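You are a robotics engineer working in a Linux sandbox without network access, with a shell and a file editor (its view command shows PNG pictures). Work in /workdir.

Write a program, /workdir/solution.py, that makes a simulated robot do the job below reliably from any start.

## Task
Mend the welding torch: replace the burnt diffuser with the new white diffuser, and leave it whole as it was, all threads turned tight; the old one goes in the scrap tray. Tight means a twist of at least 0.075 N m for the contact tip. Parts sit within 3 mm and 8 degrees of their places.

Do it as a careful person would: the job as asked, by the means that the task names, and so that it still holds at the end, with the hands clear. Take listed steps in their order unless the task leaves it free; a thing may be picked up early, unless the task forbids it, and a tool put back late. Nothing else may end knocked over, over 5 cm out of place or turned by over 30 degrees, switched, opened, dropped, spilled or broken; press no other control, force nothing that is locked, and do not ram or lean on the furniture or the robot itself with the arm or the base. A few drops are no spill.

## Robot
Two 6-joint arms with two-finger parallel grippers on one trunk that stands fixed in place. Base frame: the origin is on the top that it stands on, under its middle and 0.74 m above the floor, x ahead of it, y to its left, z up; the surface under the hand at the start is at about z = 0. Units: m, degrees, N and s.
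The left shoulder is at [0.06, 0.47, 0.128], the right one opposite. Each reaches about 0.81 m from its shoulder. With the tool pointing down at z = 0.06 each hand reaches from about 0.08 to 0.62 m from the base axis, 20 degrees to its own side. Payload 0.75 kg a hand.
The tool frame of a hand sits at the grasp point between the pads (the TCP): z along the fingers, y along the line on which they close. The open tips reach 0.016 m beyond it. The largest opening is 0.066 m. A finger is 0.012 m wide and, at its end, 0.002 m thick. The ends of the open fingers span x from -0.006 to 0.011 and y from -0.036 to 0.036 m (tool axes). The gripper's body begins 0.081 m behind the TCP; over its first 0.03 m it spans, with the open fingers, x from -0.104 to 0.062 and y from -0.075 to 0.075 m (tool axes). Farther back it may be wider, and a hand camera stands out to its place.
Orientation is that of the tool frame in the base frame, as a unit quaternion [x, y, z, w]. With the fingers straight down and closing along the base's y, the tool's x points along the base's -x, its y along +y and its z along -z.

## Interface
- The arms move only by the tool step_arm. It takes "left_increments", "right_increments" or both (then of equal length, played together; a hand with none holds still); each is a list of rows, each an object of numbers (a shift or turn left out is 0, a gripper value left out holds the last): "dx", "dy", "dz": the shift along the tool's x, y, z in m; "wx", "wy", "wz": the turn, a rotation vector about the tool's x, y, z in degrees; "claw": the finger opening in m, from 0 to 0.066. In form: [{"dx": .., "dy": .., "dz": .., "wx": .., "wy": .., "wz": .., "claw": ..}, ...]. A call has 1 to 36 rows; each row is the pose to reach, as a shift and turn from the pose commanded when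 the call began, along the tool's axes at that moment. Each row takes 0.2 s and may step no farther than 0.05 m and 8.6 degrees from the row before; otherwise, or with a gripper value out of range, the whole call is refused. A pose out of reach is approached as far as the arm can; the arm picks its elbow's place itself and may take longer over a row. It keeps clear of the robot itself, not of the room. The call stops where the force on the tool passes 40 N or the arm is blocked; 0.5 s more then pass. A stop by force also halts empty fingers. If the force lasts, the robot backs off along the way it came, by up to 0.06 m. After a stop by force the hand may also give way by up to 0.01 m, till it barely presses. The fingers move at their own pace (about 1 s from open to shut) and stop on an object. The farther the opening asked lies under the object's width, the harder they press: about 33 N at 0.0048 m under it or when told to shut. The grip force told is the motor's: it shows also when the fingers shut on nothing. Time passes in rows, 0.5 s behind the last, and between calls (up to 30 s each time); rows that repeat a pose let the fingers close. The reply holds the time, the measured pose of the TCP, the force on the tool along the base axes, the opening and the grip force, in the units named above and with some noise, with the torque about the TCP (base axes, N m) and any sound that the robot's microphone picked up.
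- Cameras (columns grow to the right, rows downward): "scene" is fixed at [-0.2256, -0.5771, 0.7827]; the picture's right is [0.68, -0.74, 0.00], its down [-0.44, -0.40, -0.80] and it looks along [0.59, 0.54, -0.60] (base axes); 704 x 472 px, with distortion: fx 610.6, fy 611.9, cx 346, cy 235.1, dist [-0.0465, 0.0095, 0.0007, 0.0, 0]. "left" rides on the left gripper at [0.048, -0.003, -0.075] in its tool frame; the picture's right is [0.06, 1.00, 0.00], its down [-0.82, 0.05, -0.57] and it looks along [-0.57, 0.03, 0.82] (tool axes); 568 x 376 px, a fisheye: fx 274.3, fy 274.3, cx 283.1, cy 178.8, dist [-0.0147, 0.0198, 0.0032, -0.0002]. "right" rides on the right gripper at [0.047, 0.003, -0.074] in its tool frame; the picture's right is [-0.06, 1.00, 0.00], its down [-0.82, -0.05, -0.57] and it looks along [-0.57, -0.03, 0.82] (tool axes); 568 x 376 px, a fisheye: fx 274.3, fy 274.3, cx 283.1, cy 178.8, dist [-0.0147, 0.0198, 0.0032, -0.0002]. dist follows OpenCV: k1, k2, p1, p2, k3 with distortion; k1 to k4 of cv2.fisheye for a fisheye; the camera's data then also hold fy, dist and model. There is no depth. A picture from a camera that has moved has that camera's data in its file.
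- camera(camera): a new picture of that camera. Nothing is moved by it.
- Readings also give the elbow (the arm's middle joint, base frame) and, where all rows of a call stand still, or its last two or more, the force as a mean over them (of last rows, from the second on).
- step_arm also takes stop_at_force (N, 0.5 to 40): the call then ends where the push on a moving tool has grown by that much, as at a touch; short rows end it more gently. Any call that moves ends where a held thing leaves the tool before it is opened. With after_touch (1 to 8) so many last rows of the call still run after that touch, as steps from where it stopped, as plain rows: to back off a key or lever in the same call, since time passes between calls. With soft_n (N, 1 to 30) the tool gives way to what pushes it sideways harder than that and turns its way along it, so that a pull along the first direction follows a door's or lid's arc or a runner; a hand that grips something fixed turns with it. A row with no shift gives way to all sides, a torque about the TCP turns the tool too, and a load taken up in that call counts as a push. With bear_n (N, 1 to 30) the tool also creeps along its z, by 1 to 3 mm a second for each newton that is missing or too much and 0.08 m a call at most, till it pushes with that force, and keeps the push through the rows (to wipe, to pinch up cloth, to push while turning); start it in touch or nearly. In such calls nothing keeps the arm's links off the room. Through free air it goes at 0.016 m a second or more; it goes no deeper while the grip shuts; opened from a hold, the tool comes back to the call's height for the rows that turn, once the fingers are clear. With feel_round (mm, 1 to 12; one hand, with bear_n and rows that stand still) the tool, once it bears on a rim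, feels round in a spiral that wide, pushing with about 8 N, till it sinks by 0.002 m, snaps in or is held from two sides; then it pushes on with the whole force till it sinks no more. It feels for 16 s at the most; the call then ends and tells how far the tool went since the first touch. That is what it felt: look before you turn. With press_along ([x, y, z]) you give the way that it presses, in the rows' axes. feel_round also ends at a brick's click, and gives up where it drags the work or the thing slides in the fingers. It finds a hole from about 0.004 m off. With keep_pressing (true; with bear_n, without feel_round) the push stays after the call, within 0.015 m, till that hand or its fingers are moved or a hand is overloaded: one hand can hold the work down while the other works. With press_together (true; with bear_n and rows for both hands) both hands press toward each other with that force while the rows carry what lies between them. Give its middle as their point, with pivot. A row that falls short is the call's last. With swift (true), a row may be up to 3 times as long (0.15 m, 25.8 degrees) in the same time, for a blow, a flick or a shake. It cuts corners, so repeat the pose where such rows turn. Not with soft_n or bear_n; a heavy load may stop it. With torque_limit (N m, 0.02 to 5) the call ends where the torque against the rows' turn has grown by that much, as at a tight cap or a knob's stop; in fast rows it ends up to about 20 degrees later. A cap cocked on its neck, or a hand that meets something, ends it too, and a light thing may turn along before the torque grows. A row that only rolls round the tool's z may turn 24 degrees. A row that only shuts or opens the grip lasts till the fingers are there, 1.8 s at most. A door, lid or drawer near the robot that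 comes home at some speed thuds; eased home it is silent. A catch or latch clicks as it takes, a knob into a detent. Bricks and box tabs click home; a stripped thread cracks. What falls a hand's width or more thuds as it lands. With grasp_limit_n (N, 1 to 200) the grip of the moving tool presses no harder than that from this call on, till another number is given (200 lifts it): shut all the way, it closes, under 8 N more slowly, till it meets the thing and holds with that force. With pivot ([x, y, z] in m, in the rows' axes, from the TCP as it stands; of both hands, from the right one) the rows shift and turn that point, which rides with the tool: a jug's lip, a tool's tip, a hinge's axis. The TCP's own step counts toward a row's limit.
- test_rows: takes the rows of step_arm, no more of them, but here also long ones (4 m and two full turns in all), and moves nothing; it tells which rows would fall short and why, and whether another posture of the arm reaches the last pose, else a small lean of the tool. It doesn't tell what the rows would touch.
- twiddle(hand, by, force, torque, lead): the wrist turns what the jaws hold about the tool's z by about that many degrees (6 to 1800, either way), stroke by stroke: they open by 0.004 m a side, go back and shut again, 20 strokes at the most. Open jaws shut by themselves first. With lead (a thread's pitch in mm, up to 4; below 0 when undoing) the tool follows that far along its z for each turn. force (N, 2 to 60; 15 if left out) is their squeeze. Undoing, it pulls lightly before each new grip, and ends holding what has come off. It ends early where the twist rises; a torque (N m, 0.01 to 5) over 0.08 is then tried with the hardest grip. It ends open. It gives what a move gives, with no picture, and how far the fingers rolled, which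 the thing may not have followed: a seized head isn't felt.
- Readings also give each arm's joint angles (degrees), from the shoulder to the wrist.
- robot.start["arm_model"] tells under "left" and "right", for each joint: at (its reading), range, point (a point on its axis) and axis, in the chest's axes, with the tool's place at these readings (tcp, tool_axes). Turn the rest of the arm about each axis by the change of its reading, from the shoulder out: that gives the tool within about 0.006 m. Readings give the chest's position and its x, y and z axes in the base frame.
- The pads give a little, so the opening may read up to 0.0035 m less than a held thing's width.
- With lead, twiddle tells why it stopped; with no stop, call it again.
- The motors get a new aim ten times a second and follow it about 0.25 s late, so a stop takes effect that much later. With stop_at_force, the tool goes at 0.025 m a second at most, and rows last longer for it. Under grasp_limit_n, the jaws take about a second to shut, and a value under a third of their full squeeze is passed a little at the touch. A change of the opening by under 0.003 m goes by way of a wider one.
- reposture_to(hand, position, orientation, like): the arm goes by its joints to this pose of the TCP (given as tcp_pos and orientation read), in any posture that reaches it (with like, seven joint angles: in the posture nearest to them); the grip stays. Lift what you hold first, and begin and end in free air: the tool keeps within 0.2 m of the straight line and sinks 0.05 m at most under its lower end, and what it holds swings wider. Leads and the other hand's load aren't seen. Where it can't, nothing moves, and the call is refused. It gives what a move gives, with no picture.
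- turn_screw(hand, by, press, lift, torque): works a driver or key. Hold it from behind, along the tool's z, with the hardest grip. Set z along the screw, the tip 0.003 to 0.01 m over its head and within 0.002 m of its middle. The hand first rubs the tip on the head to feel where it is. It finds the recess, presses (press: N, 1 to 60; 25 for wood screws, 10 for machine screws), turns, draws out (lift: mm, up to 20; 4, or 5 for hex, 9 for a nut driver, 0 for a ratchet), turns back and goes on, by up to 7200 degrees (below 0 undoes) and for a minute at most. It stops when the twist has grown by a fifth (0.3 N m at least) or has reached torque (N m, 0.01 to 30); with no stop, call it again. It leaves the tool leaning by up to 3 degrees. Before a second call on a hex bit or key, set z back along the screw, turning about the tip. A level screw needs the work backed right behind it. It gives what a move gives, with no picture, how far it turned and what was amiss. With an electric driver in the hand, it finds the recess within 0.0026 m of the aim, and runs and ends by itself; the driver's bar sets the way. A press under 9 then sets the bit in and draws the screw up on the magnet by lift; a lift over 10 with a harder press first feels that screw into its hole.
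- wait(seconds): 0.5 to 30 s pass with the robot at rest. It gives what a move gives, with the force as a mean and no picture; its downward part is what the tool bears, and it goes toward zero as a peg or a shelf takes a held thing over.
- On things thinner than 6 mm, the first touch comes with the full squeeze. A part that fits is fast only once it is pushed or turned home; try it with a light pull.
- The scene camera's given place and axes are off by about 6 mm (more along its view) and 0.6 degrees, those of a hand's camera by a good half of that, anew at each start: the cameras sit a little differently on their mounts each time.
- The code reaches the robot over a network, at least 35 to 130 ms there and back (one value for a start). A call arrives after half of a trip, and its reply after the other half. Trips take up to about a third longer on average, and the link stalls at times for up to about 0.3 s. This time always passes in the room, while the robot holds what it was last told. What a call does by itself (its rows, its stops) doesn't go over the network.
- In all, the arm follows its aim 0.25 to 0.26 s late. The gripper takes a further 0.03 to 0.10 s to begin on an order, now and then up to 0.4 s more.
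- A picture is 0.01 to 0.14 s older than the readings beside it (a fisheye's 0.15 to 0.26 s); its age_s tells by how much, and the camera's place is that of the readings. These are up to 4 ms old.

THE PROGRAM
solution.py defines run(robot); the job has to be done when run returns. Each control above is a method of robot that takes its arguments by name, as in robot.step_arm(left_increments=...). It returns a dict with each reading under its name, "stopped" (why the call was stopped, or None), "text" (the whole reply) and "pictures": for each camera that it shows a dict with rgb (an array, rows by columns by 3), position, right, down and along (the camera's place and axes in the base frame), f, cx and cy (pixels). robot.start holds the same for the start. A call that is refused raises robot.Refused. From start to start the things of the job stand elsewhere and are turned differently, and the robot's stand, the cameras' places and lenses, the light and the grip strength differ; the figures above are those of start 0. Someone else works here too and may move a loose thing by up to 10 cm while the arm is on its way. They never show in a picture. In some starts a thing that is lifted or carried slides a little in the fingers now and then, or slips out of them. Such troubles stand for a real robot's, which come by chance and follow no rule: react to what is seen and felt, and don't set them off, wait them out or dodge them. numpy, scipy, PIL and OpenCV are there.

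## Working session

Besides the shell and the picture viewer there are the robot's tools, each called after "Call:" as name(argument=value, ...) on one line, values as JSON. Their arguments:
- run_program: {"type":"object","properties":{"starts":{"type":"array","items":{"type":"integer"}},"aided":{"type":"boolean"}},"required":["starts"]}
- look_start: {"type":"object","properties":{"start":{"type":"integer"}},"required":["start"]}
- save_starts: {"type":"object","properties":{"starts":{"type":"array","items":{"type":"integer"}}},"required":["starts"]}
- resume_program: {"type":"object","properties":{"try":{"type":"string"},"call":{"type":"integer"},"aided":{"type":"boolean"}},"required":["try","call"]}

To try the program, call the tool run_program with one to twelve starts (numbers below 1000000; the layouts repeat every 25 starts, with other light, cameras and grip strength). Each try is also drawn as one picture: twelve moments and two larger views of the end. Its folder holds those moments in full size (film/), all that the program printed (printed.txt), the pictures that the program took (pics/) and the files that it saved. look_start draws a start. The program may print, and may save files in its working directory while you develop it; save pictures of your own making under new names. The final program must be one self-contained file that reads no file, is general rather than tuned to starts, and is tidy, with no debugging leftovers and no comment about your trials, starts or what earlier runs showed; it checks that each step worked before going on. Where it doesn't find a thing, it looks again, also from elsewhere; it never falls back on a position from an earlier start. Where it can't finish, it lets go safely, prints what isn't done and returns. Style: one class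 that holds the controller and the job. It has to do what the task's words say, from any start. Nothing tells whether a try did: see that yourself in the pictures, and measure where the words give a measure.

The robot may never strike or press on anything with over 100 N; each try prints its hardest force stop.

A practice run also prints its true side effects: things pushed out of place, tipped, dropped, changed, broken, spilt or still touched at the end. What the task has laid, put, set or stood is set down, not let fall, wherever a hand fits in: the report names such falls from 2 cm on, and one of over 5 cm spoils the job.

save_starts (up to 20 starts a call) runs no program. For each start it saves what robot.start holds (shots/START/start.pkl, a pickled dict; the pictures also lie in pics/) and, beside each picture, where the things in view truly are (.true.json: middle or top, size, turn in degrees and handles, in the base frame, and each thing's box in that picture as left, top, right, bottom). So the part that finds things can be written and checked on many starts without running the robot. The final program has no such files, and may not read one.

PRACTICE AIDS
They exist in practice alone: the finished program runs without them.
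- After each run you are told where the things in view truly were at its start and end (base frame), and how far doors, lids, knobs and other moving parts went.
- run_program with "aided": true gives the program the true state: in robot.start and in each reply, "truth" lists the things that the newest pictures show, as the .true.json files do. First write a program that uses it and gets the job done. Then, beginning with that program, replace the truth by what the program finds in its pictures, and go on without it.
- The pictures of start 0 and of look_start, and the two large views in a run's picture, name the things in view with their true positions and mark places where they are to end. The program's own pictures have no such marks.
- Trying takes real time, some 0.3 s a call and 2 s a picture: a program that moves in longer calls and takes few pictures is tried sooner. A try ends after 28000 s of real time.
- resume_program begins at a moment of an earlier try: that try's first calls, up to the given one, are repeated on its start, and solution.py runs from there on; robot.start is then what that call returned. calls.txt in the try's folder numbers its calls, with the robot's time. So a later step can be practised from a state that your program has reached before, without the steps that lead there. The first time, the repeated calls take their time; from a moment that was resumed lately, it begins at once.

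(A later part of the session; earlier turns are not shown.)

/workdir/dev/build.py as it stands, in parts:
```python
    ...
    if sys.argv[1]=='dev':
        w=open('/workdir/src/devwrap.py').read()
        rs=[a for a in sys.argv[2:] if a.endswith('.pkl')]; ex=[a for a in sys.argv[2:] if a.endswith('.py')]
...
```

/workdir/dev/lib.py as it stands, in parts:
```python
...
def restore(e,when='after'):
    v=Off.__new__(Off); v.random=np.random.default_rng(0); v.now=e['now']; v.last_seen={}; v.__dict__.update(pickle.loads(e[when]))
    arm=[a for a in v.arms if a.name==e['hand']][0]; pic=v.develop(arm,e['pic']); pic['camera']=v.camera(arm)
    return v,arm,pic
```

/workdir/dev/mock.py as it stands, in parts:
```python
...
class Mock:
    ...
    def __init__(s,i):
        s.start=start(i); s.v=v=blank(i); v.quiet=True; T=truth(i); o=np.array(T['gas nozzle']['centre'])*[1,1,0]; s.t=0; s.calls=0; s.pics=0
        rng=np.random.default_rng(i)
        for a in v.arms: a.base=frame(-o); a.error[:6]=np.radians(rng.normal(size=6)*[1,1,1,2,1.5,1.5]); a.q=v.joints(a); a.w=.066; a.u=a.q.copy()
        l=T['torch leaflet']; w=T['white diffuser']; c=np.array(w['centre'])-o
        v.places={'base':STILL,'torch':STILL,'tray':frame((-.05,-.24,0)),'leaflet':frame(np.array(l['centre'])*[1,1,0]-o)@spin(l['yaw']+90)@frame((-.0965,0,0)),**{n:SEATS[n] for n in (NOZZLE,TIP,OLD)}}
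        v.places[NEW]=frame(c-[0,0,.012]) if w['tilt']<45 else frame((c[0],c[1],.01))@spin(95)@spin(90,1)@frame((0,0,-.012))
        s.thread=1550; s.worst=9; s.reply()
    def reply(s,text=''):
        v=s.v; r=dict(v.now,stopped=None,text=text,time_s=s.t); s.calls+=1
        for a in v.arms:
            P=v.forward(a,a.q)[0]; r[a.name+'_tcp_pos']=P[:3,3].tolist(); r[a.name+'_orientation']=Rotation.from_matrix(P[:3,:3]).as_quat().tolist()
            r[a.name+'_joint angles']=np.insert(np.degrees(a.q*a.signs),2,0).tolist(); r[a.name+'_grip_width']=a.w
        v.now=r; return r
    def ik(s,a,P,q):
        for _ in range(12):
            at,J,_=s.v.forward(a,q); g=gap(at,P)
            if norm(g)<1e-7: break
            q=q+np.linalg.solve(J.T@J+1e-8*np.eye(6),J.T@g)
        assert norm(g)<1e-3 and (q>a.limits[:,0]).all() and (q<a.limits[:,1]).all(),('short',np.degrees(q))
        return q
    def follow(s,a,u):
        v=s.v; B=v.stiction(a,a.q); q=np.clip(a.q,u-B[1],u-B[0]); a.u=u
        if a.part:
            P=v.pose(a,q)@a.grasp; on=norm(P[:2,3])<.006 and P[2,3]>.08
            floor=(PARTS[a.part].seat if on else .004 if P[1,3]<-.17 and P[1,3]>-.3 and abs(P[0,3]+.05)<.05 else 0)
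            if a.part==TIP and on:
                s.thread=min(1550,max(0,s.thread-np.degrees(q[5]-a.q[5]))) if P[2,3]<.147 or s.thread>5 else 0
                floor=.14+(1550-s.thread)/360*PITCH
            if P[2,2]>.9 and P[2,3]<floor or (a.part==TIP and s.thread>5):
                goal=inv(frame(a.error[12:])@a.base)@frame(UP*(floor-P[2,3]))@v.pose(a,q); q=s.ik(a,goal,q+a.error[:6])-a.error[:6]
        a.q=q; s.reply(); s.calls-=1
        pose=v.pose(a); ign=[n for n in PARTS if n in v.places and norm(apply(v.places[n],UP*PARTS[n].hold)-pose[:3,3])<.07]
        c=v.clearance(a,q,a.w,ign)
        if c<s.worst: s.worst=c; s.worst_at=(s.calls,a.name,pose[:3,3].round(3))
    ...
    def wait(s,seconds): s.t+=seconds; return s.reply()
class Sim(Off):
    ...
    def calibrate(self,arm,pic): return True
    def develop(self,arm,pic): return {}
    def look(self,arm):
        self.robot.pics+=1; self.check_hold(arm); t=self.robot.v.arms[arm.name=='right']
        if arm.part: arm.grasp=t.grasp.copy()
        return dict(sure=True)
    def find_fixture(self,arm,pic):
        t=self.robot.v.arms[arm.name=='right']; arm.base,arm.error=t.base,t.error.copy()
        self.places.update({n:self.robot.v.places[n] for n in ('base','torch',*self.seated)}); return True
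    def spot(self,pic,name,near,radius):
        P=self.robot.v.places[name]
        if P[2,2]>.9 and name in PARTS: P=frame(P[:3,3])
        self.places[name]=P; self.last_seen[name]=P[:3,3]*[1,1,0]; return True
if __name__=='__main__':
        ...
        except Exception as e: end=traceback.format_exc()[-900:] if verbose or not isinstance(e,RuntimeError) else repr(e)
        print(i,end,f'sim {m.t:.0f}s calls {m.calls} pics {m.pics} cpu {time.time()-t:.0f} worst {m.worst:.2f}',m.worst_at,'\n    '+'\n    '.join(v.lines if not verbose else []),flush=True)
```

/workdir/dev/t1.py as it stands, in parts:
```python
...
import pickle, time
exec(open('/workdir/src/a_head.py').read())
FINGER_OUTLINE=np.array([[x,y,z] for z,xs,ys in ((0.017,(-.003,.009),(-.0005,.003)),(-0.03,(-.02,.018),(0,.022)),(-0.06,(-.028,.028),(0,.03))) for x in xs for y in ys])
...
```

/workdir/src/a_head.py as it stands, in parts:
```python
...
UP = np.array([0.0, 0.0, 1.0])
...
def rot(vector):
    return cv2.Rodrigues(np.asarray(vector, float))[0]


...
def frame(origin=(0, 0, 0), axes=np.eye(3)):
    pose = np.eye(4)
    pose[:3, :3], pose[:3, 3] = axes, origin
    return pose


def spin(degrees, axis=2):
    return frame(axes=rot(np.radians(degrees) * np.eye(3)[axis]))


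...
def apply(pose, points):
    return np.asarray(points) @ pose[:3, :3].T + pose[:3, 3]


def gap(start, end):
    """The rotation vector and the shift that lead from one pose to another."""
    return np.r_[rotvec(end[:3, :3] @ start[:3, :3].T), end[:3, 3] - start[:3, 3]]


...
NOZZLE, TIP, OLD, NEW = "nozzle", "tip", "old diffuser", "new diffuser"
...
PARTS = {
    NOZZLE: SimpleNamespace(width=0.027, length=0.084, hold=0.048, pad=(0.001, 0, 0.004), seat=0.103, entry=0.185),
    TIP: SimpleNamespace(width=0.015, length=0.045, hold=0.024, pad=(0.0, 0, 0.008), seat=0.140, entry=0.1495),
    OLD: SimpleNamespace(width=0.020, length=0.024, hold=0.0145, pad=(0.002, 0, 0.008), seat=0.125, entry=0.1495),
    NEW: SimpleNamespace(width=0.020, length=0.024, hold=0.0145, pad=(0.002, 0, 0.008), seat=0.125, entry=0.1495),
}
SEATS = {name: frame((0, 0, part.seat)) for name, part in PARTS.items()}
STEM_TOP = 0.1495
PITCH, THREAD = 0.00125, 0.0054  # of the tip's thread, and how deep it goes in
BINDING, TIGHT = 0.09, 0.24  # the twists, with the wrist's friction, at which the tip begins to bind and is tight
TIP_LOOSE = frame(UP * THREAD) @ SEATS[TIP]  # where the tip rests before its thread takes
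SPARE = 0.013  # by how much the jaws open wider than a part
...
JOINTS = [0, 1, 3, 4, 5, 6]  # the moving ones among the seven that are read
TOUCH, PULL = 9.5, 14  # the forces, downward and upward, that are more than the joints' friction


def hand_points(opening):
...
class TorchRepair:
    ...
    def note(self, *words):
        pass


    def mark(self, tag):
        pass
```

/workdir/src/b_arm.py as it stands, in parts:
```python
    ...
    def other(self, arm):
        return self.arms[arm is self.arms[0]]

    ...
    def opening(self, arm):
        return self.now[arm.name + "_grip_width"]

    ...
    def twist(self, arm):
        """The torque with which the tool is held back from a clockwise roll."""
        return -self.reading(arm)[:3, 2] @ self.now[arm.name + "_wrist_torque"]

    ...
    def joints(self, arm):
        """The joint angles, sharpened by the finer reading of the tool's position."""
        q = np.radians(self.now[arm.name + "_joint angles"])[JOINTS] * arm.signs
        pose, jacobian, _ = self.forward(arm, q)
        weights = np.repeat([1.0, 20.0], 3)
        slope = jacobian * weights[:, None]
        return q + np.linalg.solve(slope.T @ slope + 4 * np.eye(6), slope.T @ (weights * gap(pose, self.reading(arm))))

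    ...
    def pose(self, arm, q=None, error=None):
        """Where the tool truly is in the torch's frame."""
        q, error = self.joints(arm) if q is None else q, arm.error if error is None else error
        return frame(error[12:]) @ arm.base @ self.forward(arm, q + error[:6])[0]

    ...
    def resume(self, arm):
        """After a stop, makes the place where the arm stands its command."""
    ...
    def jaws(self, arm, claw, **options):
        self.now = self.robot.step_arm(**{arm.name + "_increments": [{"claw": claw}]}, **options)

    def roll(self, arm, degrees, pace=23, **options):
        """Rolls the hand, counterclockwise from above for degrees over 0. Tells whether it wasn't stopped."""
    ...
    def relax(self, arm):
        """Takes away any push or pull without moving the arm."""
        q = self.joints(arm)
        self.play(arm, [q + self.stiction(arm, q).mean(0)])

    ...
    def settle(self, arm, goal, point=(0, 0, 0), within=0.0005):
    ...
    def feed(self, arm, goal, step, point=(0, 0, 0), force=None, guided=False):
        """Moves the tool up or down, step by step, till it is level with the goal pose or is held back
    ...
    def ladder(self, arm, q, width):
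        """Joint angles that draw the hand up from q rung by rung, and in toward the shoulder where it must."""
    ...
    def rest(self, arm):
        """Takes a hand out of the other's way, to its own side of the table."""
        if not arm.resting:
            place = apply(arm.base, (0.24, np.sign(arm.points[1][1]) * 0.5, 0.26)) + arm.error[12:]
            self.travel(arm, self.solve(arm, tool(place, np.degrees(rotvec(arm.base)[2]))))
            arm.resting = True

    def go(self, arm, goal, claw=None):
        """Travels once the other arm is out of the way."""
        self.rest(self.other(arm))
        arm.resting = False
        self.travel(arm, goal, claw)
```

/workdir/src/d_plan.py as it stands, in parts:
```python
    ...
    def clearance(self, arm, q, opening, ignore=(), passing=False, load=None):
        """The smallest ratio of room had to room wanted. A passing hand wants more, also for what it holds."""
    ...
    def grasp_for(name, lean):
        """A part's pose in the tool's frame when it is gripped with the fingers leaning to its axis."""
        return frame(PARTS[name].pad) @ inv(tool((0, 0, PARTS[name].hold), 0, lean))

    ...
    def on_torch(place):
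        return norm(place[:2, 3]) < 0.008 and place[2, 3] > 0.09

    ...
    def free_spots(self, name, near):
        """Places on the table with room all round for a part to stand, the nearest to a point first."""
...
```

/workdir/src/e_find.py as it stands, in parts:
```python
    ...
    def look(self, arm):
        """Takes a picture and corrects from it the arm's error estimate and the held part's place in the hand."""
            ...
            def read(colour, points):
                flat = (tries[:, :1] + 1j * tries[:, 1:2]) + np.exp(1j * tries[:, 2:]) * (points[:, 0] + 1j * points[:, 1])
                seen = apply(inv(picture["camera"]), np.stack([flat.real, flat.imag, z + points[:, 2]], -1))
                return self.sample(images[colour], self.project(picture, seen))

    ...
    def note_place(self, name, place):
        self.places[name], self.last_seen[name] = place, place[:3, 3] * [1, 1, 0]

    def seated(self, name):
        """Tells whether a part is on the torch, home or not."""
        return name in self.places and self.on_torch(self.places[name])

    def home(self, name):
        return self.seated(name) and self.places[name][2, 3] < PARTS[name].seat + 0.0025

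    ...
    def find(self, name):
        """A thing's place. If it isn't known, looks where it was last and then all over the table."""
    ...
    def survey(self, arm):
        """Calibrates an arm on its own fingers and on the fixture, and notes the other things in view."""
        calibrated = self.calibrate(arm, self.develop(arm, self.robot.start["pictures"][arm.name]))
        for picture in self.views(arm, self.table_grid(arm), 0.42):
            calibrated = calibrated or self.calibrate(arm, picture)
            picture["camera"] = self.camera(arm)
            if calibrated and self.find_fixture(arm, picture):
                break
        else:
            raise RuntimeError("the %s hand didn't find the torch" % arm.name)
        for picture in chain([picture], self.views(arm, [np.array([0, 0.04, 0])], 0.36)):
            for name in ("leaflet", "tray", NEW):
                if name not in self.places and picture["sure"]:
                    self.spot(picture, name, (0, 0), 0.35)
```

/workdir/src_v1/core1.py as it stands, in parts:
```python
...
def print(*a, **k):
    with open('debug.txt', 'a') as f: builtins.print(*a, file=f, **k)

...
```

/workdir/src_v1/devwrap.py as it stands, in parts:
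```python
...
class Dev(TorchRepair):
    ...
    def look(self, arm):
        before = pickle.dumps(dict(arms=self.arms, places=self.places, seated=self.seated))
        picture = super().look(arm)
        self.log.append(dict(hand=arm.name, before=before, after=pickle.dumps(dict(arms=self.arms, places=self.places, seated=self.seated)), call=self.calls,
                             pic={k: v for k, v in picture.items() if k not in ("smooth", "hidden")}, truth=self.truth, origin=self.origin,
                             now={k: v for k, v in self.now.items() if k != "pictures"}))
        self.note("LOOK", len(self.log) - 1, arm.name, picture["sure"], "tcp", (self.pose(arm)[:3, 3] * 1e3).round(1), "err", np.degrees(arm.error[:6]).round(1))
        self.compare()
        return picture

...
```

```bash
cd /workdir; cat > src/f_job.py <<'EOF'

    # ---- Handling ----

    def reach_for(self, arm, name, grasp, roll=None):
        """Brings the open fingers round a part, and turns its noted place to suit them. Gives the access used."""
        part, steady = PARTS[name], self.seated(name)
        for _ in range(5):
            place = self.places[name]
            access = self.access(arm, name, place, grasp, True, roll)
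            if access is None:
                raise RuntimeError("the %s can't be reached" % name)
            self.go(arm, access.hover, access.opening)
            picture = self.look(arm)
            if not steady and not self.spot(picture, name, place[:3, 3], 0.13):
                del self.places[name]
                raise RuntimeError("the %s is no longer where it was" % name)
            middle = UP * part.length / 2
            shift = apply(self.places[name], middle) - apply(place, middle)
            turn = np.cross(place[:3, 2], self.places[name][:3, 2])
            if norm(shift) < 0.005 and norm(turn) < 0.15 and (picture["sure"] or not steady):
                break
        else:
            raise RuntimeError("the %s couldn't be made out" % name)
        turn *= np.sign(place[:3, 2] @ self.places[name][:3, 2])
        change = frame(apply(self.places[name], middle), rot(turn)) @ frame(-apply(place, middle))
        self.places[name], pose = change @ access.place, change @ access.pose
        self.settle(arm, frame(UP * access.height) @ pose, part.pad, 0.0015)
        if self.feed(arm, pose, -0.012, part.pad) > 0.004:
            if not steady:
                del self.places[name]
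            raise RuntimeError("the fingers met something on their way to the %s" % name)
        if steady:
            self.look(arm)
        self.settle(arm, pose, part.pad, 0.0007)
        return access

    def grip(self, arm, name):
        """Shuts the fingers on a part and notes how it lies between them."""
        self.jaws(arm, 0.0)
        self.note("grip", name, self.opening(arm))
        if abs(self.opening(arm) - PARTS[name].width) > 0.005:
            if not self.seated(name):
                del self.places[name]
            raise RuntimeError("the fingers missed the %s" % name)
        grasp = inv(self.pose(arm)) @ self.places[name]
        arm.grasp = frame((0, -apply(grasp, UP * PARTS[name].hold)[1], 0)) @ grasp

    def lift(self, arm, name, height):
        """Draws a gripped part straight up from its place. Tells whether it came."""
        arm.part, place = name, self.places.pop(name)
        self.handled.add(name)
        goal = frame(UP * height) @ (place @ inv(arm.grasp) if self.on_torch(place) else self.pose(arm))
        step, force = (0.004, PULL) if name == TIP else (0.01, 2 * PULL)
        if self.feed(arm, goal, step, arm.grasp[:3, 3], force) < 0.003:
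            return True
        arm.part, self.places[name] = None, place
        self.relax(arm)
        return False

    def pick(self, arm, name, grasp):
        access = self.reach_for(arm, name, grasp)
        self.grip(arm, name)
        if not self.lift(arm, name, access.height if self.seated(name) else 0.04):
            raise RuntimeError("the %s doesn't come off" % name)

    def hover(self, arm, goal, roll=None):
        """Takes the held part to over its place. Gives the access to it."""
        name = arm.part
        for _ in range(4):
            grasp, access = arm.grasp, self.access(arm, name, goal, arm.grasp, False, roll)
            if access is None:
                raise RuntimeError("the %s can't be brought to its place" % name)
            self.go(arm, access.hover)
            picture, aimed = self.look(arm), goal
            if self.in_tray(goal):
                if not self.spot(picture, "tray", goal[:3, 3], 0.13):
                    del self.places["tray"]
                goal = self.scrap_place()
            shift = (goal - aimed)[:3, 3]
            if grasp is arm.grasp and norm(shift) < 0.02 and norm(self.joints(arm) - access.hover) < 0.2:
                access.place = frame(shift) @ access.place
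                return access
        raise RuntimeError("the %s couldn't be lined up with its place" % name)

    def insert(self, arm, goal, roll=None):
        """Lowers the held part onto the table, or onto or into the torch, till it rests there. Gives that place."""
        def at(height, offset=(0, 0)):
            return frame((*offset, height - seat)) @ access.place @ inv(arm.grasp)

        def lower(height, step, offset=(0, 0), **options):
            return height + self.feed(arm, at(height, offset), -step, arm.grasp[:3, 3], **options)

        name, seat, access = arm.part, goal[2, 3], self.hover(arm, goal, roll)
        self.settle(arm, at(seat + access.height), arm.grasp[:3, 3], 0.0015)
        if not self.on_torch(goal):
            if lower(seat + 0.006, 0.012) < seat + 0.008:
                lower(seat - 0.008, 0.003)
            return access.place
        if lower(STEM_TOP + 0.005, 0.01) > STEM_TOP + 0.009:
            raise RuntimeError("the %s met something over the torch" % name)
        for offset in 0.0015 * np.array([(0, 0), (0, 0), (1, 0), (-1, 0), (0, 1), (0, -1)]):
            self.look(arm)
            self.settle(arm, at(STEM_TOP + 0.004, offset), arm.grasp[:3, 3], 0.0004)
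            if lower(STEM_TOP - 0.007, 0.0025, offset) < STEM_TOP - 0.0025:
                break
            self.feed(arm, at(STEM_TOP + 0.005), 0.005, arm.grasp[:3, 3])
        else:
            raise RuntimeError("the %s doesn't go on" % name)
        if name != TIP and lower(seat - 0.006, 0.004, force=PUSH if name == NOZZLE else 1.5 * TOUCH) > seat + 0.015:
            raise RuntimeError("the %s doesn't go home" % name)
        return access.place

    def let_go(self, arm, name):
        """Opens the fingers from a part that rests in its place and draws them away."""
        self.relax(arm)
        arm.part = None
        self.jaws(arm, PARTS[name].width + SPARE)
        self.feed(arm, frame(UP * (PARTS[name].length - PARTS[name].hold + 0.024)) @ self.pose(arm), 0.015)

    def put(self, arm, goal):
        """Sets the held part down and sees where it then is."""
        name, place = arm.part, self.insert(arm, goal)
        self.last_seen[name] = place[:3, 3] * [1, 1, 0]
        self.let_go(arm, name)
        if name == TIP and self.on_torch(goal):
            self.note_place(name, place)
        elif not self.spot(self.look(arm), name, place[:3, 3], 0.08):
            self.find(name)

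    def free_arms(self):
        return [arm for arm in self.arms if not arm.part]

    def carry(self, name, goal, arms):
        """Takes a part to a place with a single grip, if one of the arms can. Tells whether it did."""
        plan = self.plan(arms, name, self.find(name), goal)
        if plan:
            self.note("carry", name, plan.arm.name, plan.lean, round(plan.cost, 2), (goal[:3, 3] * 1e3).round())
            self.pick(plan.arm, name, plan.grasp)
            self.put(plan.arm, goal)
        return bool(plan)

    def helper_can_fit(self, **supposed):
        """Tells whether the helper alone could bring the new diffuser to the torch, with things as supposed."""
        places, self.places = self.places, dict(self.places, **supposed)
        plan = NEW in places and self.plan([self.helper], NEW, places[NEW], SEATS[NEW])
        self.places = places
        return bool(plan)

    def set_aside(self, name, takers, goal):
        """Stands a part on a free spot from which one of the takers can bring it to the goal. Tells whether it did."""
        holder = next((arm for arm in self.arms if arm.part == name), None)
        source = self.pose(holder) if holder else self.find(name)
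        if not holder and not self.plan(self.free_arms(), name, source):
            return False
        options, spare_new = [], name != NEW and not self.seated(NEW) and self.helper_can_fit()
        for spot in self.free_spots(name, (source[:3, 3] + goal[:3, 3]) / 2)[:60]:
            there = (self.access(holder, name, spot, holder.grasp, False) if holder
                     else self.plan(self.free_arms(), name, source, spot))
            back = there and self.plan(takers, name, spot, goal)
            if back and (not spare_new or self.helper_can_fit(**{name: spot})):
                options.append((there.cost + back.cost + 0.05 * len(options), spot))
                if len(options) > 2 * min(cost for cost, _ in options):
                    break
        if not options:
            return False
        spot = min(options, key=lambda option: option[0])[1]
        if holder:
            self.put(holder, spot)
        return bool(holder) or self.carry(name, spot, self.free_arms())

    def bring(self, name, goal):
        """Takes a part to a place with the free hands, if need be by way of another. Tells whether it did."""
        arms = self.free_arms()
        return self.carry(name, goal, arms) or self.set_aside(name, arms, goal) and self.carry(name, goal, arms)

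    # ---- The tip's thread ----

    def roll_room(self, arm, way):
        """How far the wrist can still roll by whole flats of the tip: undoing for way 1, tightening for -1."""
        return 60 * int((arm.limits[5, 1] - 0.15 - way * self.joints(arm)[5]) / np.radians(60))

    def regrip(self, arm, way):
        """Opens from the tip, rolls back to make room for another stroke that way, and grips it again."""
        self.relax(arm)
        self.jaws(arm, PARTS[TIP].width + 0.011)
        back = -way * self.roll_room(arm, -way)
        self.roll(arm, back)
        self.places[TIP] = self.places[TIP] @ spin(back)
        self.settle(arm, self.places[TIP] @ inv(self.grasp_for(TIP, 0)), PARTS[TIP].pad, 0.001)
        self.grip(arm, TIP)

    def note_turn(self, degrees):
        """Moves the tip's noted place along its thread."""
        height = self.places[TIP][2, 3]
        rise = np.clip(height + PITCH * degrees / 360, SEATS[TIP][2, 3], TIP_LOOSE[2, 3]) - height
        self.places[TIP] = frame(UP * rise) @ self.places[TIP] @ spin(degrees)

    def unscrew(self, arm):
        """Turns the tip out stroke by stroke till it comes with a light pull, and keeps hold of it."""
        self.reach_for(arm, TIP, self.grasp_for(TIP, 0), roll=-135)
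        self.grip(arm, TIP)
        for _ in range(14):
            stroke = self.roll_room(arm, 1)
            if not self.roll(arm, stroke):
                raise RuntimeError("the tip doesn't turn")
            self.note_turn(stroke)
            if self.places[TIP][2, 3] > TIP_LOOSE[2, 3] - 0.0001 and self.lift(arm, TIP, 0.015):
                return
            self.regrip(arm, 1)
        raise RuntimeError("the tip doesn't come out")

    def wind(self, arm, stroke):
        """Turns the tip in by a stroke, or where it binds in small steps till it is tight. Tells whether it is."""
        start, left = self.joints(arm)[5], stroke
        for _ in range(8):
            if left < 3:
                break
            creeping = not self.roll(arm, -left, pace=6, torque_limit=0.07) or self.twist(arm) > BINDING
            self.note("wind", round(left), creeping, round(np.degrees(self.joints(arm)[5]), 1), round(self.twist(arm), 3))
            for count in range(60 * creeping):
                self.roll(arm, -2.5)
                self.note("   creep", round(np.degrees(start - self.joints(arm)[5]), 1), round(self.twist(arm), 3))
                if self.twist(arm) > TIGHT:
                    self.note_turn(np.degrees(self.joints(arm)[5] - start))
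                    return True
                if count > 4 and self.twist(arm) < BINDING or self.joints(arm)[5] < arm.limits[5, 0] + 0.08:
                    break
            left = stroke - np.degrees(start - self.joints(arm)[5])
        self.note_turn(left - stroke)
        return False

    def screw_in(self, arm):
        """Starts the tip in its thread and turns it in till it is tight.

        The first stroke is a short one, so that the last begins well before the tip binds."""
        square = self.grasp_for(TIP, 0)
        if not arm.part and not self.seated(TIP) and not self.bring(TIP, TIP_LOOSE):
            raise RuntimeError("the tip can't be brought back to the torch")
        if arm.part and norm(gap(arm.grasp, square) * [0.04, 0.04, 0, 1, 1, 0.7]) > 0.003:
            self.put(arm, TIP_LOOSE)
        if arm.part:
            self.note_place(TIP, self.insert(arm, TIP_LOOSE, roll=135))
            arm.part = None
        else:
            self.reach_for(arm, TIP, square, roll=135)
            self.grip(arm, TIP)
        for count in range(12):
            if self.wind(arm, 240 if count else 120):
                break
            if not count and self.lift(arm, TIP, 0.008):
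                raise RuntimeError("the tip's thread didn't take")
            self.regrip(arm, -1)
        else:
            raise RuntimeError("the tip doesn't get tight")
        if self.places[TIP][2, 3] > SEATS[TIP][2, 3] + 0.002:
            raise RuntimeError("the tip binds before it is home")
        self.tight = True
        self.let_go(arm, TIP)

    # ---- The job ----

    def scrap_place(self):
        return self.find("tray") @ frame(UP * 0.004)

    def in_tray(self, place):
        return "tray" in self.places and (np.abs((inv(self.places["tray"]) @ place)[:2, 3]) < (0.05, 0.06)).all()

    def scrapped(self):
        return OLD in self.places and self.in_tray(self.places[OLD])

    def prepare(self):
        """Makes sure that both arms are calibrated, every thing's place is known and each arm has its task."""
        for arm in self.arms:
            if not arm.tied:
                self.survey(arm)
        for name in ("leaflet", "tray", *PARTS):
            if not any(arm.part == name for arm in self.arms):
                self.find(name)
        if not self.turner:
            self.mark("surveyed")
            ways = [self.access(arm, TIP, SEATS[TIP], self.grasp_for(TIP, 0), True) for arm in self.arms]
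            self.turner = self.arms[int(np.argmin([way.cost if way else np.inf for way in ways]))]
            self.helper = self.other(self.turner)
        for arm in self.arms:
            if arm.part and (arm.part != TIP or arm is self.helper):
                if not self.set_aside(arm.part, self.arms, self.scrap_place() if arm.part == OLD else SEATS[arm.part]):
                    raise RuntimeError("there is no place to set the %s down" % arm.part)

    def swap_diffusers(self):
        """One hand takes the tip out and holds it while the other changes the diffusers."""
        if self.seated(TIP):
            if not self.helper_can_fit():
                self.set_aside(NEW, [self.helper], SEATS[NEW])
            if self.seated(NOZZLE):
                self.mark("nozzle")
                if not self.set_aside(NOZZLE, self.arms, SEATS[NOZZLE]):
                    raise RuntimeError("there is no way to take the nozzle off")
                if not self.helper_can_fit():
                    self.set_aside(NEW, [self.helper], SEATS[NEW])
            self.mark("unscrew")
            self.unscrew(self.turner)
        if self.seated(OLD):
            self.mark("old")
            if not self.carry(OLD, self.scrap_place(), self.free_arms()):
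                self.set_aside(OLD, self.arms, self.scrap_place())
        self.mark("new")
        if self.seated(OLD) or not self.bring(NEW, SEATS[NEW]):
            if self.turner.part:
                self.put(self.turner, TIP_LOOSE)
            raise RuntimeError("one hand alone can't swap the diffusers")
        if not self.home(NEW):
            raise RuntimeError("the new diffuser isn't home")

    def mend(self):
        """Does what is left of the job, from whatever state it is in."""
        self.prepare()
        if not self.home(NEW):
            self.swap_diffusers()
        if not self.tight:
            self.mark("screw")
            self.screw_in(self.turner)
        if not self.home(NOZZLE):
            self.mark("close")
            self.bring(NOZZLE, SEATS[NOZZLE])
        if not self.scrapped():
            self.mark("scrap")
            self.bring(OLD, self.scrap_place())
        if self.undone():
            raise RuntimeError("not done yet: " + self.undone())

    def undone(self):
        steps = {"the new diffuser isn't on": self.home(NEW), "the tip isn't tightened": self.tight,
                 "the nozzle isn't back on": self.tight and self.home(NOZZLE), "the old diffuser isn't in the tray": self.scrapped()}
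        return "; ".join(step for step, done in steps.items() if not done)

    def back_off(self, arm):
        """After a step has failed, frees a hand from the work and draws it up."""
        self.now = self.robot.wait(seconds=0.5)
        self.attempt(self.check_hold, arm)
        if not arm.resting and self.pose(arm)[2, 3] < 0.26:
            self.relax(arm)
            if not arm.part and self.opening(arm) < 0.03:
                self.jaws(arm, self.opening(arm) + SPARE)
            sleeved = arm.part == NOZZLE and norm(self.pose(arm)[:2, 3]) < 0.02
            self.feed(arm, frame(UP * (0.095 if sleeved else 0.045)) @ self.pose(arm), 0.012, force=2 * PULL if sleeved else PULL)

    def put_away(self, arm):
        """Sets down what a hand still holds and takes it clear of the work."""
        if arm.part == TIP and not self.seated(NOZZLE):
            self.attempt(self.put, arm, TIP_LOOSE)
        for spot in self.free_spots(arm.part, self.pose(arm)[:3, 3]) if arm.part else ():
            if arm.part and self.access(arm, arm.part, spot, arm.grasp, False):
                self.attempt(self.put, arm, spot)
        self.rest(arm)

    def attempt(self, step, *arguments):
        """Runs a step. Tells whether it worked, and prints why if it didn't."""
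        try:
            step(*arguments)
        except (RuntimeError, self.robot.Refused) as trouble:
            print("Trouble:", trouble)
            self.note("trouble", trouble)
            return False
        return True

    def run(self):
        for arm in self.arms:
            self.resume(arm)
        self.keep_on()

    def keep_on(self):
        for _ in range(12):
            if self.attempt(self.mend):
                break
            for arm in self.arms:
                self.attempt(self.back_off, arm)
        for arm in sorted(self.arms, key=lambda arm: arm.resting):
            self.attempt(self.put_away, arm)
        print("Not done: " + self.undone() if self.undone() else "The torch is mended.")
EOF
python3 - <<'EOF'
a=open('/workdir/src/a_head.py').read()
a=a.replace("TOUCH, PULL = 9.5, 14  # the forces, downward and upward, that are more than the joints' friction\n","TOUCH, PULL = 9.5, 14  # the forces, downward and upward, that are more than the joints' friction\nPUSH = 25  # the force that presses the nozzle home\n")
open('/workdir/src/a_head.py','w').write(a)
e=open('/workdir/src/e_find.py').read()
e=e.replace('''        calibrated = self.calibrate(arm, self.develop(arm, self.robot.start["pictures"][arm.name]))
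''','''        calibrated = self.calibrate(arm, self.develop(arm, self.robot.start["pictures"][arm.name]))
        self.rest(self.other(arm))
        self.rest(arm)
''')
open('/workdir/src/e_find.py','w').write(e)
w=open('/workdir/src/devwrap.py').read()
w=w.replace(", seated=self.seated",", handled=self.handled")
open('/workdir/src/devwrap.py','w').write(w)
m=open('/workdir/dev/mock.py').read()
m=m.replace("arm.base,arm.error=t.base,t.error.copy()\n","arm.base,arm.error,arm.tied=t.base,t.error.copy(),True; self.other(arm).base=t.base\n").replace("*self.seated)","NOZZLE,TIP,OLD)")
m=m.replace("s.thread=1550;","s.thread=1440; s.over=0; s.fz={'left':0,'right':0};")
m=m.replace("r[a.name+'_grip_width']=a.w\n","r[a.name+'_grip_width']=a.w\n            r[a.name+'_wrist_force']=[0,0,s.fz[a.name]]; r[a.name+'_wrist_torque']=[0,0,0.03+(0.3 if a.part==TIP and s.thread>=1440 else 0)]\n")
m=m.replace("s.thread=min(1550,max(0,","s.thread=min(1440,max(0,").replace("floor=.14+(1550-s.thread)/360*PITCH","floor=.14+(1440-s.thread)/360*PITCH")
m=m.replace("        if a.part:\n            P=v.pose(a,q)@a.grasp;","        s.fz[a.name]=0\n        if a.part:\n            P=v.pose(a,q)@a.grasp;")
m=m.replace("                goal=inv(frame(a.error[12:])@a.base)@frame(UP*(floor-P[2,3]))","                s.fz[a.name]=2000*(floor-P[2,3]); goal=inv(frame(a.error[12:])@a.base)@frame(UP*(floor-P[2,3]))")
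m=m.replace("        if arm.part: arm.grasp=t.grasp.copy()\n","        if arm.part and norm(gap(arm.grasp,t.grasp)[3:])>.003: arm.grasp=t.grasp.copy()\n")
m=m.replace("        self.places[name]=P;","        self.places[name]=P;").replace("        P=self.robot.v.places[name]\n","        P=self.robot.v.places[name]\n")
m=m.replace("print(i,end,","print(i,end,v.undone(),")
open('/workdir/dev/mock.py','w').write(m)
EOF
sed -i 's/v.last_seen={};/v.last_seen={}; v.handled=set(PARTS);/; s/v.__dict__.update(pickle.loads(e\[when\]))/v.__dict__.update({k:x for k,x in pickle.loads(e[when]).items() if k!="seated"})/' dev/lib.py
OMP_NUM_THREADS=1 timeout 500 python3 dev/mock.py 3 2>&1 | cut -c1-200 | tail -30
```

```text
Trouble: the fingers missed the tip
Trouble: the fingers missed the tip
Trouble: the fingers missed the tip
Trouble: the fingers missed the tip
Trouble: the fingers missed the tip
Trouble: the fingers missed the tip
Trouble: the fingers missed the tip
Trouble: the fingers missed the tip
Trouble: the fingers missed the tip
Trouble: the fingers missed the tip
Trouble: the fingers missed the tip
Trouble: the fingers missed the tip
Not done: the tip isn't tightened; the nozzle isn't back on
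3 ok the tip isn't tightened; the nozzle isn't back on sim 444s calls 342 pics 44 cpu 14 worst -1.94 (174, 'left', array([ 0.003, -0.004,  0.032])) 
    carry nozzle left 15 0.26 [-170.  100.    0.]
    carry old diffuser right 25 0.68 [ -50. -240.    4.]
    carry new diffuser right -33 1.1 [  0.   0. 125.]
    trouble the fingers missed the tip
    trouble the fingers missed the tip
    trouble the fingers missed the tip
    trouble the fingers missed the tip
    trouble the fingers missed the tip
    trouble the fingers missed the tip
    trouble the fingers missed the tip
    trouble the fingers missed the tip
    trouble the fingers missed the tip
    trouble the fingers missed the tip
    trouble the fingers missed the tip
    trouble the fingers missed the tip
```

```bash
cd /workdir; OMP_NUM_THREADS=1 timeout 500 python3 dev/mock.py -v 3 2>&1 | cut -c1-150 > /tmp/m.txt; grep -n "grip tip" /tmp/m.txt | head -12; sed -n '/grip new/,$p' /tmp/m.txt | sed -n 28,62p
```

```text
56:55 grip tip 0.013999999999999999
58:62 grip tip 0.013999999999999999
60:69 grip tip 0.013999999999999999
62:76 grip tip 0.013999999999999999
64:83 grip tip 0.013999999999999999
66:90 grip tip 0.013999999999999999
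68:97 grip tip 0.013999999999999999
152:179 grip tip 0.0
166:193 grip tip 0.0
180:207 grip tip 0.0
194:221 grip tip 0.0
208:235 grip tip 0.0
161    feed [-10.  -10.2  15.9] [ 0.5 -0.7] None
162    feed [-10.  -10.1   5.9] [ 0.2 -0.2] None
163    feed [-5.9 -5.9 -0. ] [ 0.1 -0.1] None
163    settle [ 0.   -0.01 -0.02] [ 0.07 -0.05 -0.99]
164    feed [-2.5 -2.5  9.5] [0. 0.] None
165    feed [-2.5 -2.5  7. ] [0. 0.] None
166    feed [-2.5 -2.5  4.5] [0. 0.] None
167    feed [-2.5 -2.   2.5] [-0.   0.1] None
168    feed [-2.5  0.   2.5] [-0.   0.1] None
169 wind 120 False -5.6 0.03
170    feed [4.  0.  8.4] [ 0.2 -0.3] None
171    feed [   4.  -144.6  153. ] [-4.8  6.7] None
175    settle [1.34 1.02 0.65] [ -3.25   4.39 145.01]
176    settle [ 0.03  0.06 -0.01] [ 13.47 -19.02  -1.48]
177    settle [-0.04  0.02 -0.01] [ 0.85 -1.35  1.4 ]
178    settle [-0.02  0.03 -0.01] [-0.06 -0.07  0.02]
179 grip tip 0.0
Trouble: the fingers missed the tip
179 trouble the fingers missed the tip
183    feed [12.  11.9 33.1] [ 0.2 -0.3] None
184    feed [12.  11.9 21.2] [ 0.3 -0.4] None
185    feed [12.  11.9  9.3] [ 0.3 -0.4] None
186    feed [9.3 9.2 0.1] [ 0.2 -0.3] None
187 travel left 0 0 0.85 [ 52.  40.  34.   1. 109. 115.]
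188    settle [-0.02  0.03 -0.  ] [-0.08 -0.06 -0.  ]
189    feed [-12.  -11.8  33.2] [-0.1 -0.1] None
190    feed [-12.  -12.3  20.9] [ 0.7 -1.1] None
191    feed [-12.  -12.1   8.9] [ 0.1 -0.3] None
192    feed [-8.9 -8.9 -0. ] [ 0.  -0.2] None
192    settle [-0.02  0.03 -0.01] [ 0.03 -0.2   0.02]
193 grip tip 0.0
Trouble: the fingers missed the tip
193 trouble the fingers missed the tip
197    feed [12.  11.9 33.1] [ 0.2 -0.3] None
198    feed [12.  11.9 21.2] [ 0.3 -0.4] None
```

```bash
cd /workdir; python3 - <<'EOF'
m=open('/workdir/dev/mock.py').read()
m=m.replace("on=norm(P[:2,3])<.006 and P[2,3]>.08","on=norm(P[:2,3])<.006 and P[2,3]>.08 or (a.part==TIP and s.thread>5)")
m=m.replace("if P[2,3]<.147 or s.thread>5 else 0","if P[2,3]<.147 or s.thread>5 else 0\n                if s.thread>5: q=s.ik(a,inv(frame(a.error[12:])@a.base)@frame(-P[:3,3]*[1,1,0])@v.pose(a,q),q+a.error[:6])-a.error[:6]")
open('/workdir/dev/mock.py','w').write(m)
EOF
(OMP_NUM_THREADS=1 timeout 560 python3 dev/mock.py 3 0 1 2 4 5 6 7 8 9 10 11 > /tmp/m1.txt 2>&1 &  OMP_NUM_THREADS=1 timeout 560 python3 dev/mock.py 12 13 14 15 16 17 18 19 20 21 22 23 24 > /tmp/m2.txt 2>&1; wait); cat /tmp/m1.txt /tmp/m2.txt | grep -v "mended" | cut -c1-130 | awk '/^    carry/{printf "%s %s %s %s;", substr($2,1,3), ($2=="nozzle"||$2=="tip")?$3:$4, ($2=="nozzle"||$2=="tip")?$4:$5, ($2=="nozzle"||$2=="tip")?$5:$6; next}{print "\n" $0}' | grep -v "^$"
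```

```text
3 ok  sim 431s calls 270 pics 26 cpu 15 worst 1.20 (151, 'right', array([-0.007, -0.001,  0.145])) 
noz left 15 0.26;old right 25 0.68;new right -33 1.1;noz left 15 0.26;
0 ok  sim 482s calls 312 pics 29 cpu 33 worst 0.73 (14, 'left', array([ 0.049, -0.039,  0.052])) 
new left 15 2.46;noz left 0 0.01;old right 42 1.14;new right 42 1.03;noz left 0 0.01;
Trouble: no clear way for the right arm
Trouble: no clear way for the right arm
Trouble: no clear way for the right arm
Trouble: no clear way for the right arm
Trouble: no clear way for the right arm
Trouble: no clear way for the right arm
Trouble: no clear way for the right arm
Trouble: no clear way for the right arm
Trouble: no clear way for the right arm
Trouble: no clear way for the right arm
Trouble: no clear way for the right arm
Trouble: no clear way for the right arm
Not done: the new diffuser isn't on; the tip isn't tightened; the nozzle isn't back on
1 ok the new diffuser isn't on; the tip isn't tightened; the nozzle isn't back on sim 271s calls 196 pics 18 cpu 79 worst 1.71 (11
noz left 0 0.03;old right 15 0.31;new right 15 0.9;
    trouble no clear way for the right arm
new right 15 0.9;
    trouble no clear way for the right arm
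new right 15 0.9;
    trouble no clear way for the right arm
new right 15 0.9;
    trouble no clear way for the right arm
new right 15 0.9;
    trouble no clear way for the right arm
new right 15 0.9;
    trouble no clear way for the right arm
new right 15 0.9;
    trouble no clear way for the right arm
new right 15 0.9;
    trouble no clear way for the right arm
new right 15 0.9;
    trouble no clear way for the right arm
new right 15 0.9;
    trouble no clear way for the right arm
new right 15 0.9;
    trouble no clear way for the right arm
new right 15 0.9;
    trouble no clear way for the right arm
Trouble: one hand alone can't swap the diffusers
Trouble: one hand alone can't swap the diffusers
Trouble: one hand alone can't swap the diffusers
Trouble: one hand alone can't swap the diffusers
Trouble: one hand alone can't swap the diffusers
Trouble: one hand alone can't swap the diffusers
Trouble: one hand alone can't swap the diffusers
Trouble: one hand alone can't swap the diffusers
Trouble: one hand alone can't swap the diffusers
Trouble: one hand alone can't swap the diffusers
Trouble: one hand alone can't swap the diffusers
Trouble: one hand alone can't swap the diffusers
Not done: the new diffuser isn't on; the tip isn't tightened; the nozzle isn't back on
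2 ok the new diffuser isn't on; the tip isn't tightened; the nozzle isn't back on sim 822s calls 613 pics 62 cpu 47 worst 1.41 (11
noz left 0 0.05;old right 42 1.15;
    trouble one hand alone can't swap the diffusers
    trouble one hand alone can't swap the diffusers
    trouble one hand alone can't swap the diffusers
    trouble one hand alone can't swap the diffusers
    trouble one hand alone can't swap the diffusers
    trouble one hand alone can't swap the diffusers
    trouble one hand alone can't swap the diffusers
    trouble one hand alone can't swap the diffusers
    trouble one hand alone can't swap the diffusers
    trouble one hand alone can't swap the diffusers
    trouble one hand alone can't swap the diffusers
    trouble one hand alone can't swap the diffusers
4 ok  sim 644s calls 446 pics 29 cpu 29 worst 0.41 (17, 'left', array([-0.009,  0.072,  0.016])) 
new left 57 4.78;noz left 0 0.01;old right 33 0.95;new right 33 0.63;noz left 0 0.01;
5 ok  sim 619s calls 432 pics 29 cpu 15 worst 1.36 (232, 'left', array([-0.002,  0.003,  0.148])) 
noz right 15 0.26;old left 42 0.78;new left 25 0.63;noz right 15 0.26;old right 0 0.03;
6 ok  sim 472s calls 308 pics 29 cpu 11 worst 1.29 (74, 'left', array([ 0.09 , -0.04 ,  0.052])) 
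new left 0 0.0;noz left 0 0.0;old right 25 0.69;new right 25 0.45;noz left 0 0.0;
7 ok  sim 535s calls 352 pics 26 cpu 13 worst 1.30 (212, 'left', array([0.024, 0.079, 0.032])) 
noz left 15 0.26;old left 42 0.96;new left 0 0.02;noz left 15 0.26;
8 ok  sim 511s calls 333 pics 26 cpu 13 worst 0.46 (134, 'right', array([0.072, 0.002, 0.02 ])) 
noz left 0 0.01;old right 15 0.35;new right -33 3.48;noz left 0 0.01;
9 ok  sim 437s calls 277 pics 26 cpu 13 worst 1.37 (147, 'right', array([-0.002, -0.002,  0.167])) 
noz left 15 0.26;old right 0 0.02;new right 33 0.67;noz left 15 0.26;
Trouble: no clear way for the right arm
Trouble: no clear way for the right arm
Trouble: no clear way for the right arm
Trouble: no clear way for the right arm
Trouble: no clear way for the right arm
Trouble: no clear way for the right arm
Trouble: no clear way for the right arm
Trouble: no clear way for the right arm
Trouble: no clear way for the right arm
Trouble: no clear way for the right arm
Trouble: no clear way for the right arm
Trouble: no clear way for the right arm
Not done: the new diffuser isn't on; the tip isn't tightened; the nozzle isn't back on
10 ok the new diffuser isn't on; the tip isn't tightened; the nozzle isn't back on sim 295s calls 220 pics 21 cpu 57 worst 1.70 (1
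new left 0 0.01;noz left 0 0.01;old right 15 0.31;new right 42 1.65;
    trouble no clear way for the right arm
new right 42 1.65;
    trouble no clear way for the right arm
new right 42 1.65;
    trouble no clear way for the right arm
new right 42 1.65;
    trouble no clear way for the right arm
new right 42 1.65;
    trouble no clear way for the right arm
new right 42 1.65;
    trouble no clear way for the right arm
new right 42 1.65;
    trouble no clear way for the right arm
new right 42 1.65;
    trouble no clear way for the right arm
new right 42 1.65;
    trouble no clear way for the right arm
new right 42 1.65;
    trouble no clear way for the right arm
new right 42 1.65;
    trouble no clear way for the right arm
new right 42 1.65;
    trouble no clear way for the right arm
11 ok  sim 454s calls 289 pics 26 cpu 11 worst 1.06 (158, 'right', array([0.002, 0.005, 0.145])) 
noz left 0 0.01;old right 15 0.39;new right 15 0.28;noz left 0 0.01;
12 ok  sim 636s calls 444 pics 29 cpu 17 worst 1.17 (35, 'left', array([ 0.104, -0.038,  0.022])) 
new left -15 0.45;noz left 0 0.02;old right 33 0.94;new right 33 0.6;noz left 0 0.02;
13 ok  sim 432s calls 274 pics 26 cpu 15 worst 1.29 (133, 'right', array([0.089, 0.047, 0.023])) 
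noz left 15 0.26;old right 0 0.01;new right 15 0.43;noz left 15 0.26;
14 ok  sim 434s calls 280 pics 26 cpu 15 worst 0.85 (133, 'right', array([-0.003, -0.099,  0.031])) 
noz left 0 0.06;old right 25 0.74;new right 25 1.79;noz left 0 0.06;
15 ok  sim 436s calls 277 pics 26 cpu 12 worst 1.35 (151, 'right', array([-0.001, -0.003,  0.148])) 
noz left 0 0.01;old right 15 0.36;new right 25 0.43;noz left 0 0.01;
16 ok  sim 539s calls 353 pics 26 cpu 14 worst 0.85 (196, 'left', array([-0.05 , -0.234,  0.025])) 
noz left 15 0.26;old left 50 1.94;new left 0 0.04;noz left 15 0.26;
17 ok  sim 462s calls 302 pics 29 cpu 13 worst 1.30 (173, 'right', array([-0.001, -0.002,  0.147])) 
new left 0 0.03;noz left 0 0.03;old right 33 0.96;new right 33 0.58;noz left 0 0.03;
18 ok  sim 464s calls 300 pics 29 cpu 25 worst 1.33 (177, 'right', array([0.   , 0.001, 0.148])) 
new left -25 1.37;noz left 15 0.26;old right 0 0.06;new right 15 0.28;noz left 15 0.26;
19 ok  sim 478s calls 309 pics 29 cpu 13 worst 1.36 (16, 'left', array([-0.094,  0.17 ,  0.023])) 
new left 0 0.06;noz left 15 0.25;old right 25 0.69;new right 25 0.43;noz left 15 0.25;
Trouble: no clear way for the right arm
20 ok  sim 641s calls 450 pics 29 cpu 17 worst 0.57 (206, 'right', array([0.022, 0.123, 0.043])) 
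noz left 0 0.01;old right 15 0.3;new right 50 4.01;
    trouble no clear way for the right arm
new right 33 0.57;noz left 0 0.01;
21 ok  sim 445s calls 285 pics 26 cpu 12 worst 0.77 (157, 'right', array([-0.003, -0.005,  0.146])) 
noz left 0 0.04;old right 25 0.71;new right 50 1.4;noz left 0 0.04;
22 ok  sim 464s calls 303 pics 29 cpu 14 worst 1.03 (16, 'left', array([-0.093,  0.155,  0.023])) 
new left 0 0.67;noz left 0 0.01;old right 33 0.96;new right 33 0.58;noz left 0 0.01;
23 ok  sim 534s calls 355 pics 26 cpu 14 worst 0.55 (140, 'right', array([0.064, 0.049, 0.021])) 
noz left 0 0.05;old right 25 0.71;new right 57 3.8;noz left 0 0.05;
24 ok  sim 466s calls 302 pics 29 cpu 14 worst 1.37 (183, 'right', array([-0.002, -0.003,  0.148])) 
new left 0 0.02;noz left 15 0.26;old right 25 0.69;new right 25 0.45;noz left 15 0.26;
```

```bash
cd /workdir; cat > /tmp/d1.py <<'EOF'
src=open('/workdir/dev/mock.py').read().split("if __name__")[0]; exec(src)
class S2(Sim):
    def travel(self,arm,goal,claw=None):
        try: super().travel(arm,goal,claw)
        except RuntimeError:
            w=max(self.opening(arm),claw or 0); st=self.joints(arm)
            print('part',arm.part,'places',{n:(self.places[n][:3,3]*1e3).round().tolist() for n in (NEW,NOZZLE,'leaflet') if n in self.places})
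            for tag,q in (('start',st),('goal',goal)):
                L=self.ladder(arm,q,w)
                print(tag,np.degrees(q).round(),[((self.pose(arm,x)[:3,3]*1e3).round().tolist(),round(float(self.clearance(arm,x,w,passing=True)),2)) for x in L])
                print('   between',[round(float(min(self.clearance(arm,x,w,passing=True) for x in np.linspace(a,b,6))),2) for a,b in zip(L,L[1:])])
            A,B=self.ladder(arm,st,w),self.ladder(arm,goal,w)
            print([round(float(self.clearance(arm,x,w,passing=True)),2) for x in np.linspace(A[-1],B[-1],15)])
            raise SystemExit
for i in map(int,sys.argv[1:]):
    m=Mock(i); v=S2(m); v.lines=[]; v.quiet=True
    try: v.run()
    except SystemExit: pass
EOF
OMP_NUM_THREADS=1 python3 /tmp/d1.py 1 10 20 | cut -c1-420
```

```text
part None places {'new diffuser': [-57.0, 39.0, 0.0], 'nozzle': [60.0, 160.0, -0.0], 'leaflet': [109.0, -52.0, 0.0]}
start [-55.  -3. 128.   2.  39.  -7.] [([-50.0, -240.0, 60.0], 1.02), ([-50.0, -240.0, 100.0], 3.63), ([-50.0, -240.0, 140.0], 5.38), ([-50.0, -240.0, 180.0], 6.02), ([-50.0, -240.0, 220.0], 6.88), ([-50.0, -240.0, 260.0], 7.19), ([-50.0, -240.0, 300.0], 7.71), ([-50.0, -240.0, 340.0], 8.84)]
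   between [1.02, 3.63, 5.38, 6.02, 6.88, 7.17, 7.71]
goal [-75.  52.  39.  13.  82. -68.] [([-59.0, 47.0, 56.0], 0.89), ([-67.0, 23.0, 96.0], 1.52), ([-67.0, 23.0, 136.0], 2.12), ([-75.0, -1.0, 176.0], 3.3), ([-75.0, -1.0, 216.0], 4.11), ([-83.0, -24.0, 256.0], 6.22), ([-97.0, -67.0, 276.0], 6.97), ([-97.0, -67.0, 316.0], 7.59), ([-111.0, -110.0, 336.0], 8.76)]
   between [0.74, 1.52, 2.12, 3.3, 4.11, 6.22, 6.97, 7.59]
[8.84, 8.99, 9.05, 9.09, 9.11, 9.12, 9.13, 9.12, 9.11, 9.09, 9.06, 9.02, 8.97, 8.91, 8.76]
part None places {'new diffuser': [50.0, 130.0, -0.0], 'nozzle': [-130.0, 10.0, -0.0], 'leaflet': [119.0, -74.0, 0.0]}
start [-63.  -7. 133.   2.  40.  -2.] [([-50.0, -240.0, 60.0], 1.27), ([-50.0, -240.0, 100.0], 3.64), ([-50.0, -240.0, 140.0], 5.67), ([-50.0, -240.0, 180.0], 5.92), ([-50.0, -240.0, 220.0], 6.91), ([-50.0, -240.0, 260.0], 7.24), ([-50.0, -240.0, 300.0], 7.72), ([-50.0, -240.0, 340.0], 8.97)]
   between [1.27, 3.64, 5.66, 5.92, 6.91, 7.22, 7.72]
goal [-78.  59.  33.  31.  55. -46.] [([37.0, 140.0, 55.0], 0.71), ([28.0, 116.0, 95.0], 0.35), ([28.0, 116.0, 135.0], 1.09), ([20.0, 93.0, 175.0], 1.82), ([20.0, 93.0, 215.0], 3.42), ([11.0, 69.0, 255.0], 5.02), ([3.0, 46.0, 295.0], 6.49), ([-5.0, 22.0, 335.0], 7.14)]
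   between [0.3, 0.35, 1.09, 1.82, 3.42, 5.02, 6.49]
[8.97, 9.03, 9.07, 9.08, 9.08, 9.05, 9.0, 8.92, 8.68, 8.44, 8.25, 8.04, 7.8, 7.45, 7.14]
part new diffuser places {'nozzle': [-121.0, -18.0, -0.0], 'leaflet': [116.0, 89.0, 0.0]}
start [-76.  62.  35.  42.  57. -65.] [([22.0, 124.0, 60.0], 0.47), ([12.0, 101.0, 100.0], 0.13), ([2.0, 78.0, 140.0], 1.21), ([2.0, 78.0, 180.0], 2.05), ([2.0, 78.0, 220.0], 3.11), ([-7.0, 55.0, 260.0], 4.7), ([-17.0, 32.0, 300.0], 6.3), ([-27.0, 9.0, 340.0], 7.41)]
   between [0.13, 0.13, 1.21, 2.05, 3.11, 4.7, 6.3]
goal [-72.  19.  89.  41.  38. -59.] [([-4.0, -3.0, 185.0], 1.07), ([-4.0, -3.0, 225.0], 3.71), ([-4.0, -3.0, 265.0], 4.84), ([-4.0, -3.0, 305.0], 6.44), ([-4.0, -3.0, 345.0], 7.7)]
   between [1.07, 3.71, 4.84, 6.44]
[7.41, 7.44, 7.47, 7.51, 7.54, 7.56, 7.59, 7.62, 7.65, 7.67, 7.68, 7.68, 7.69, 7.69, 7.7]
```

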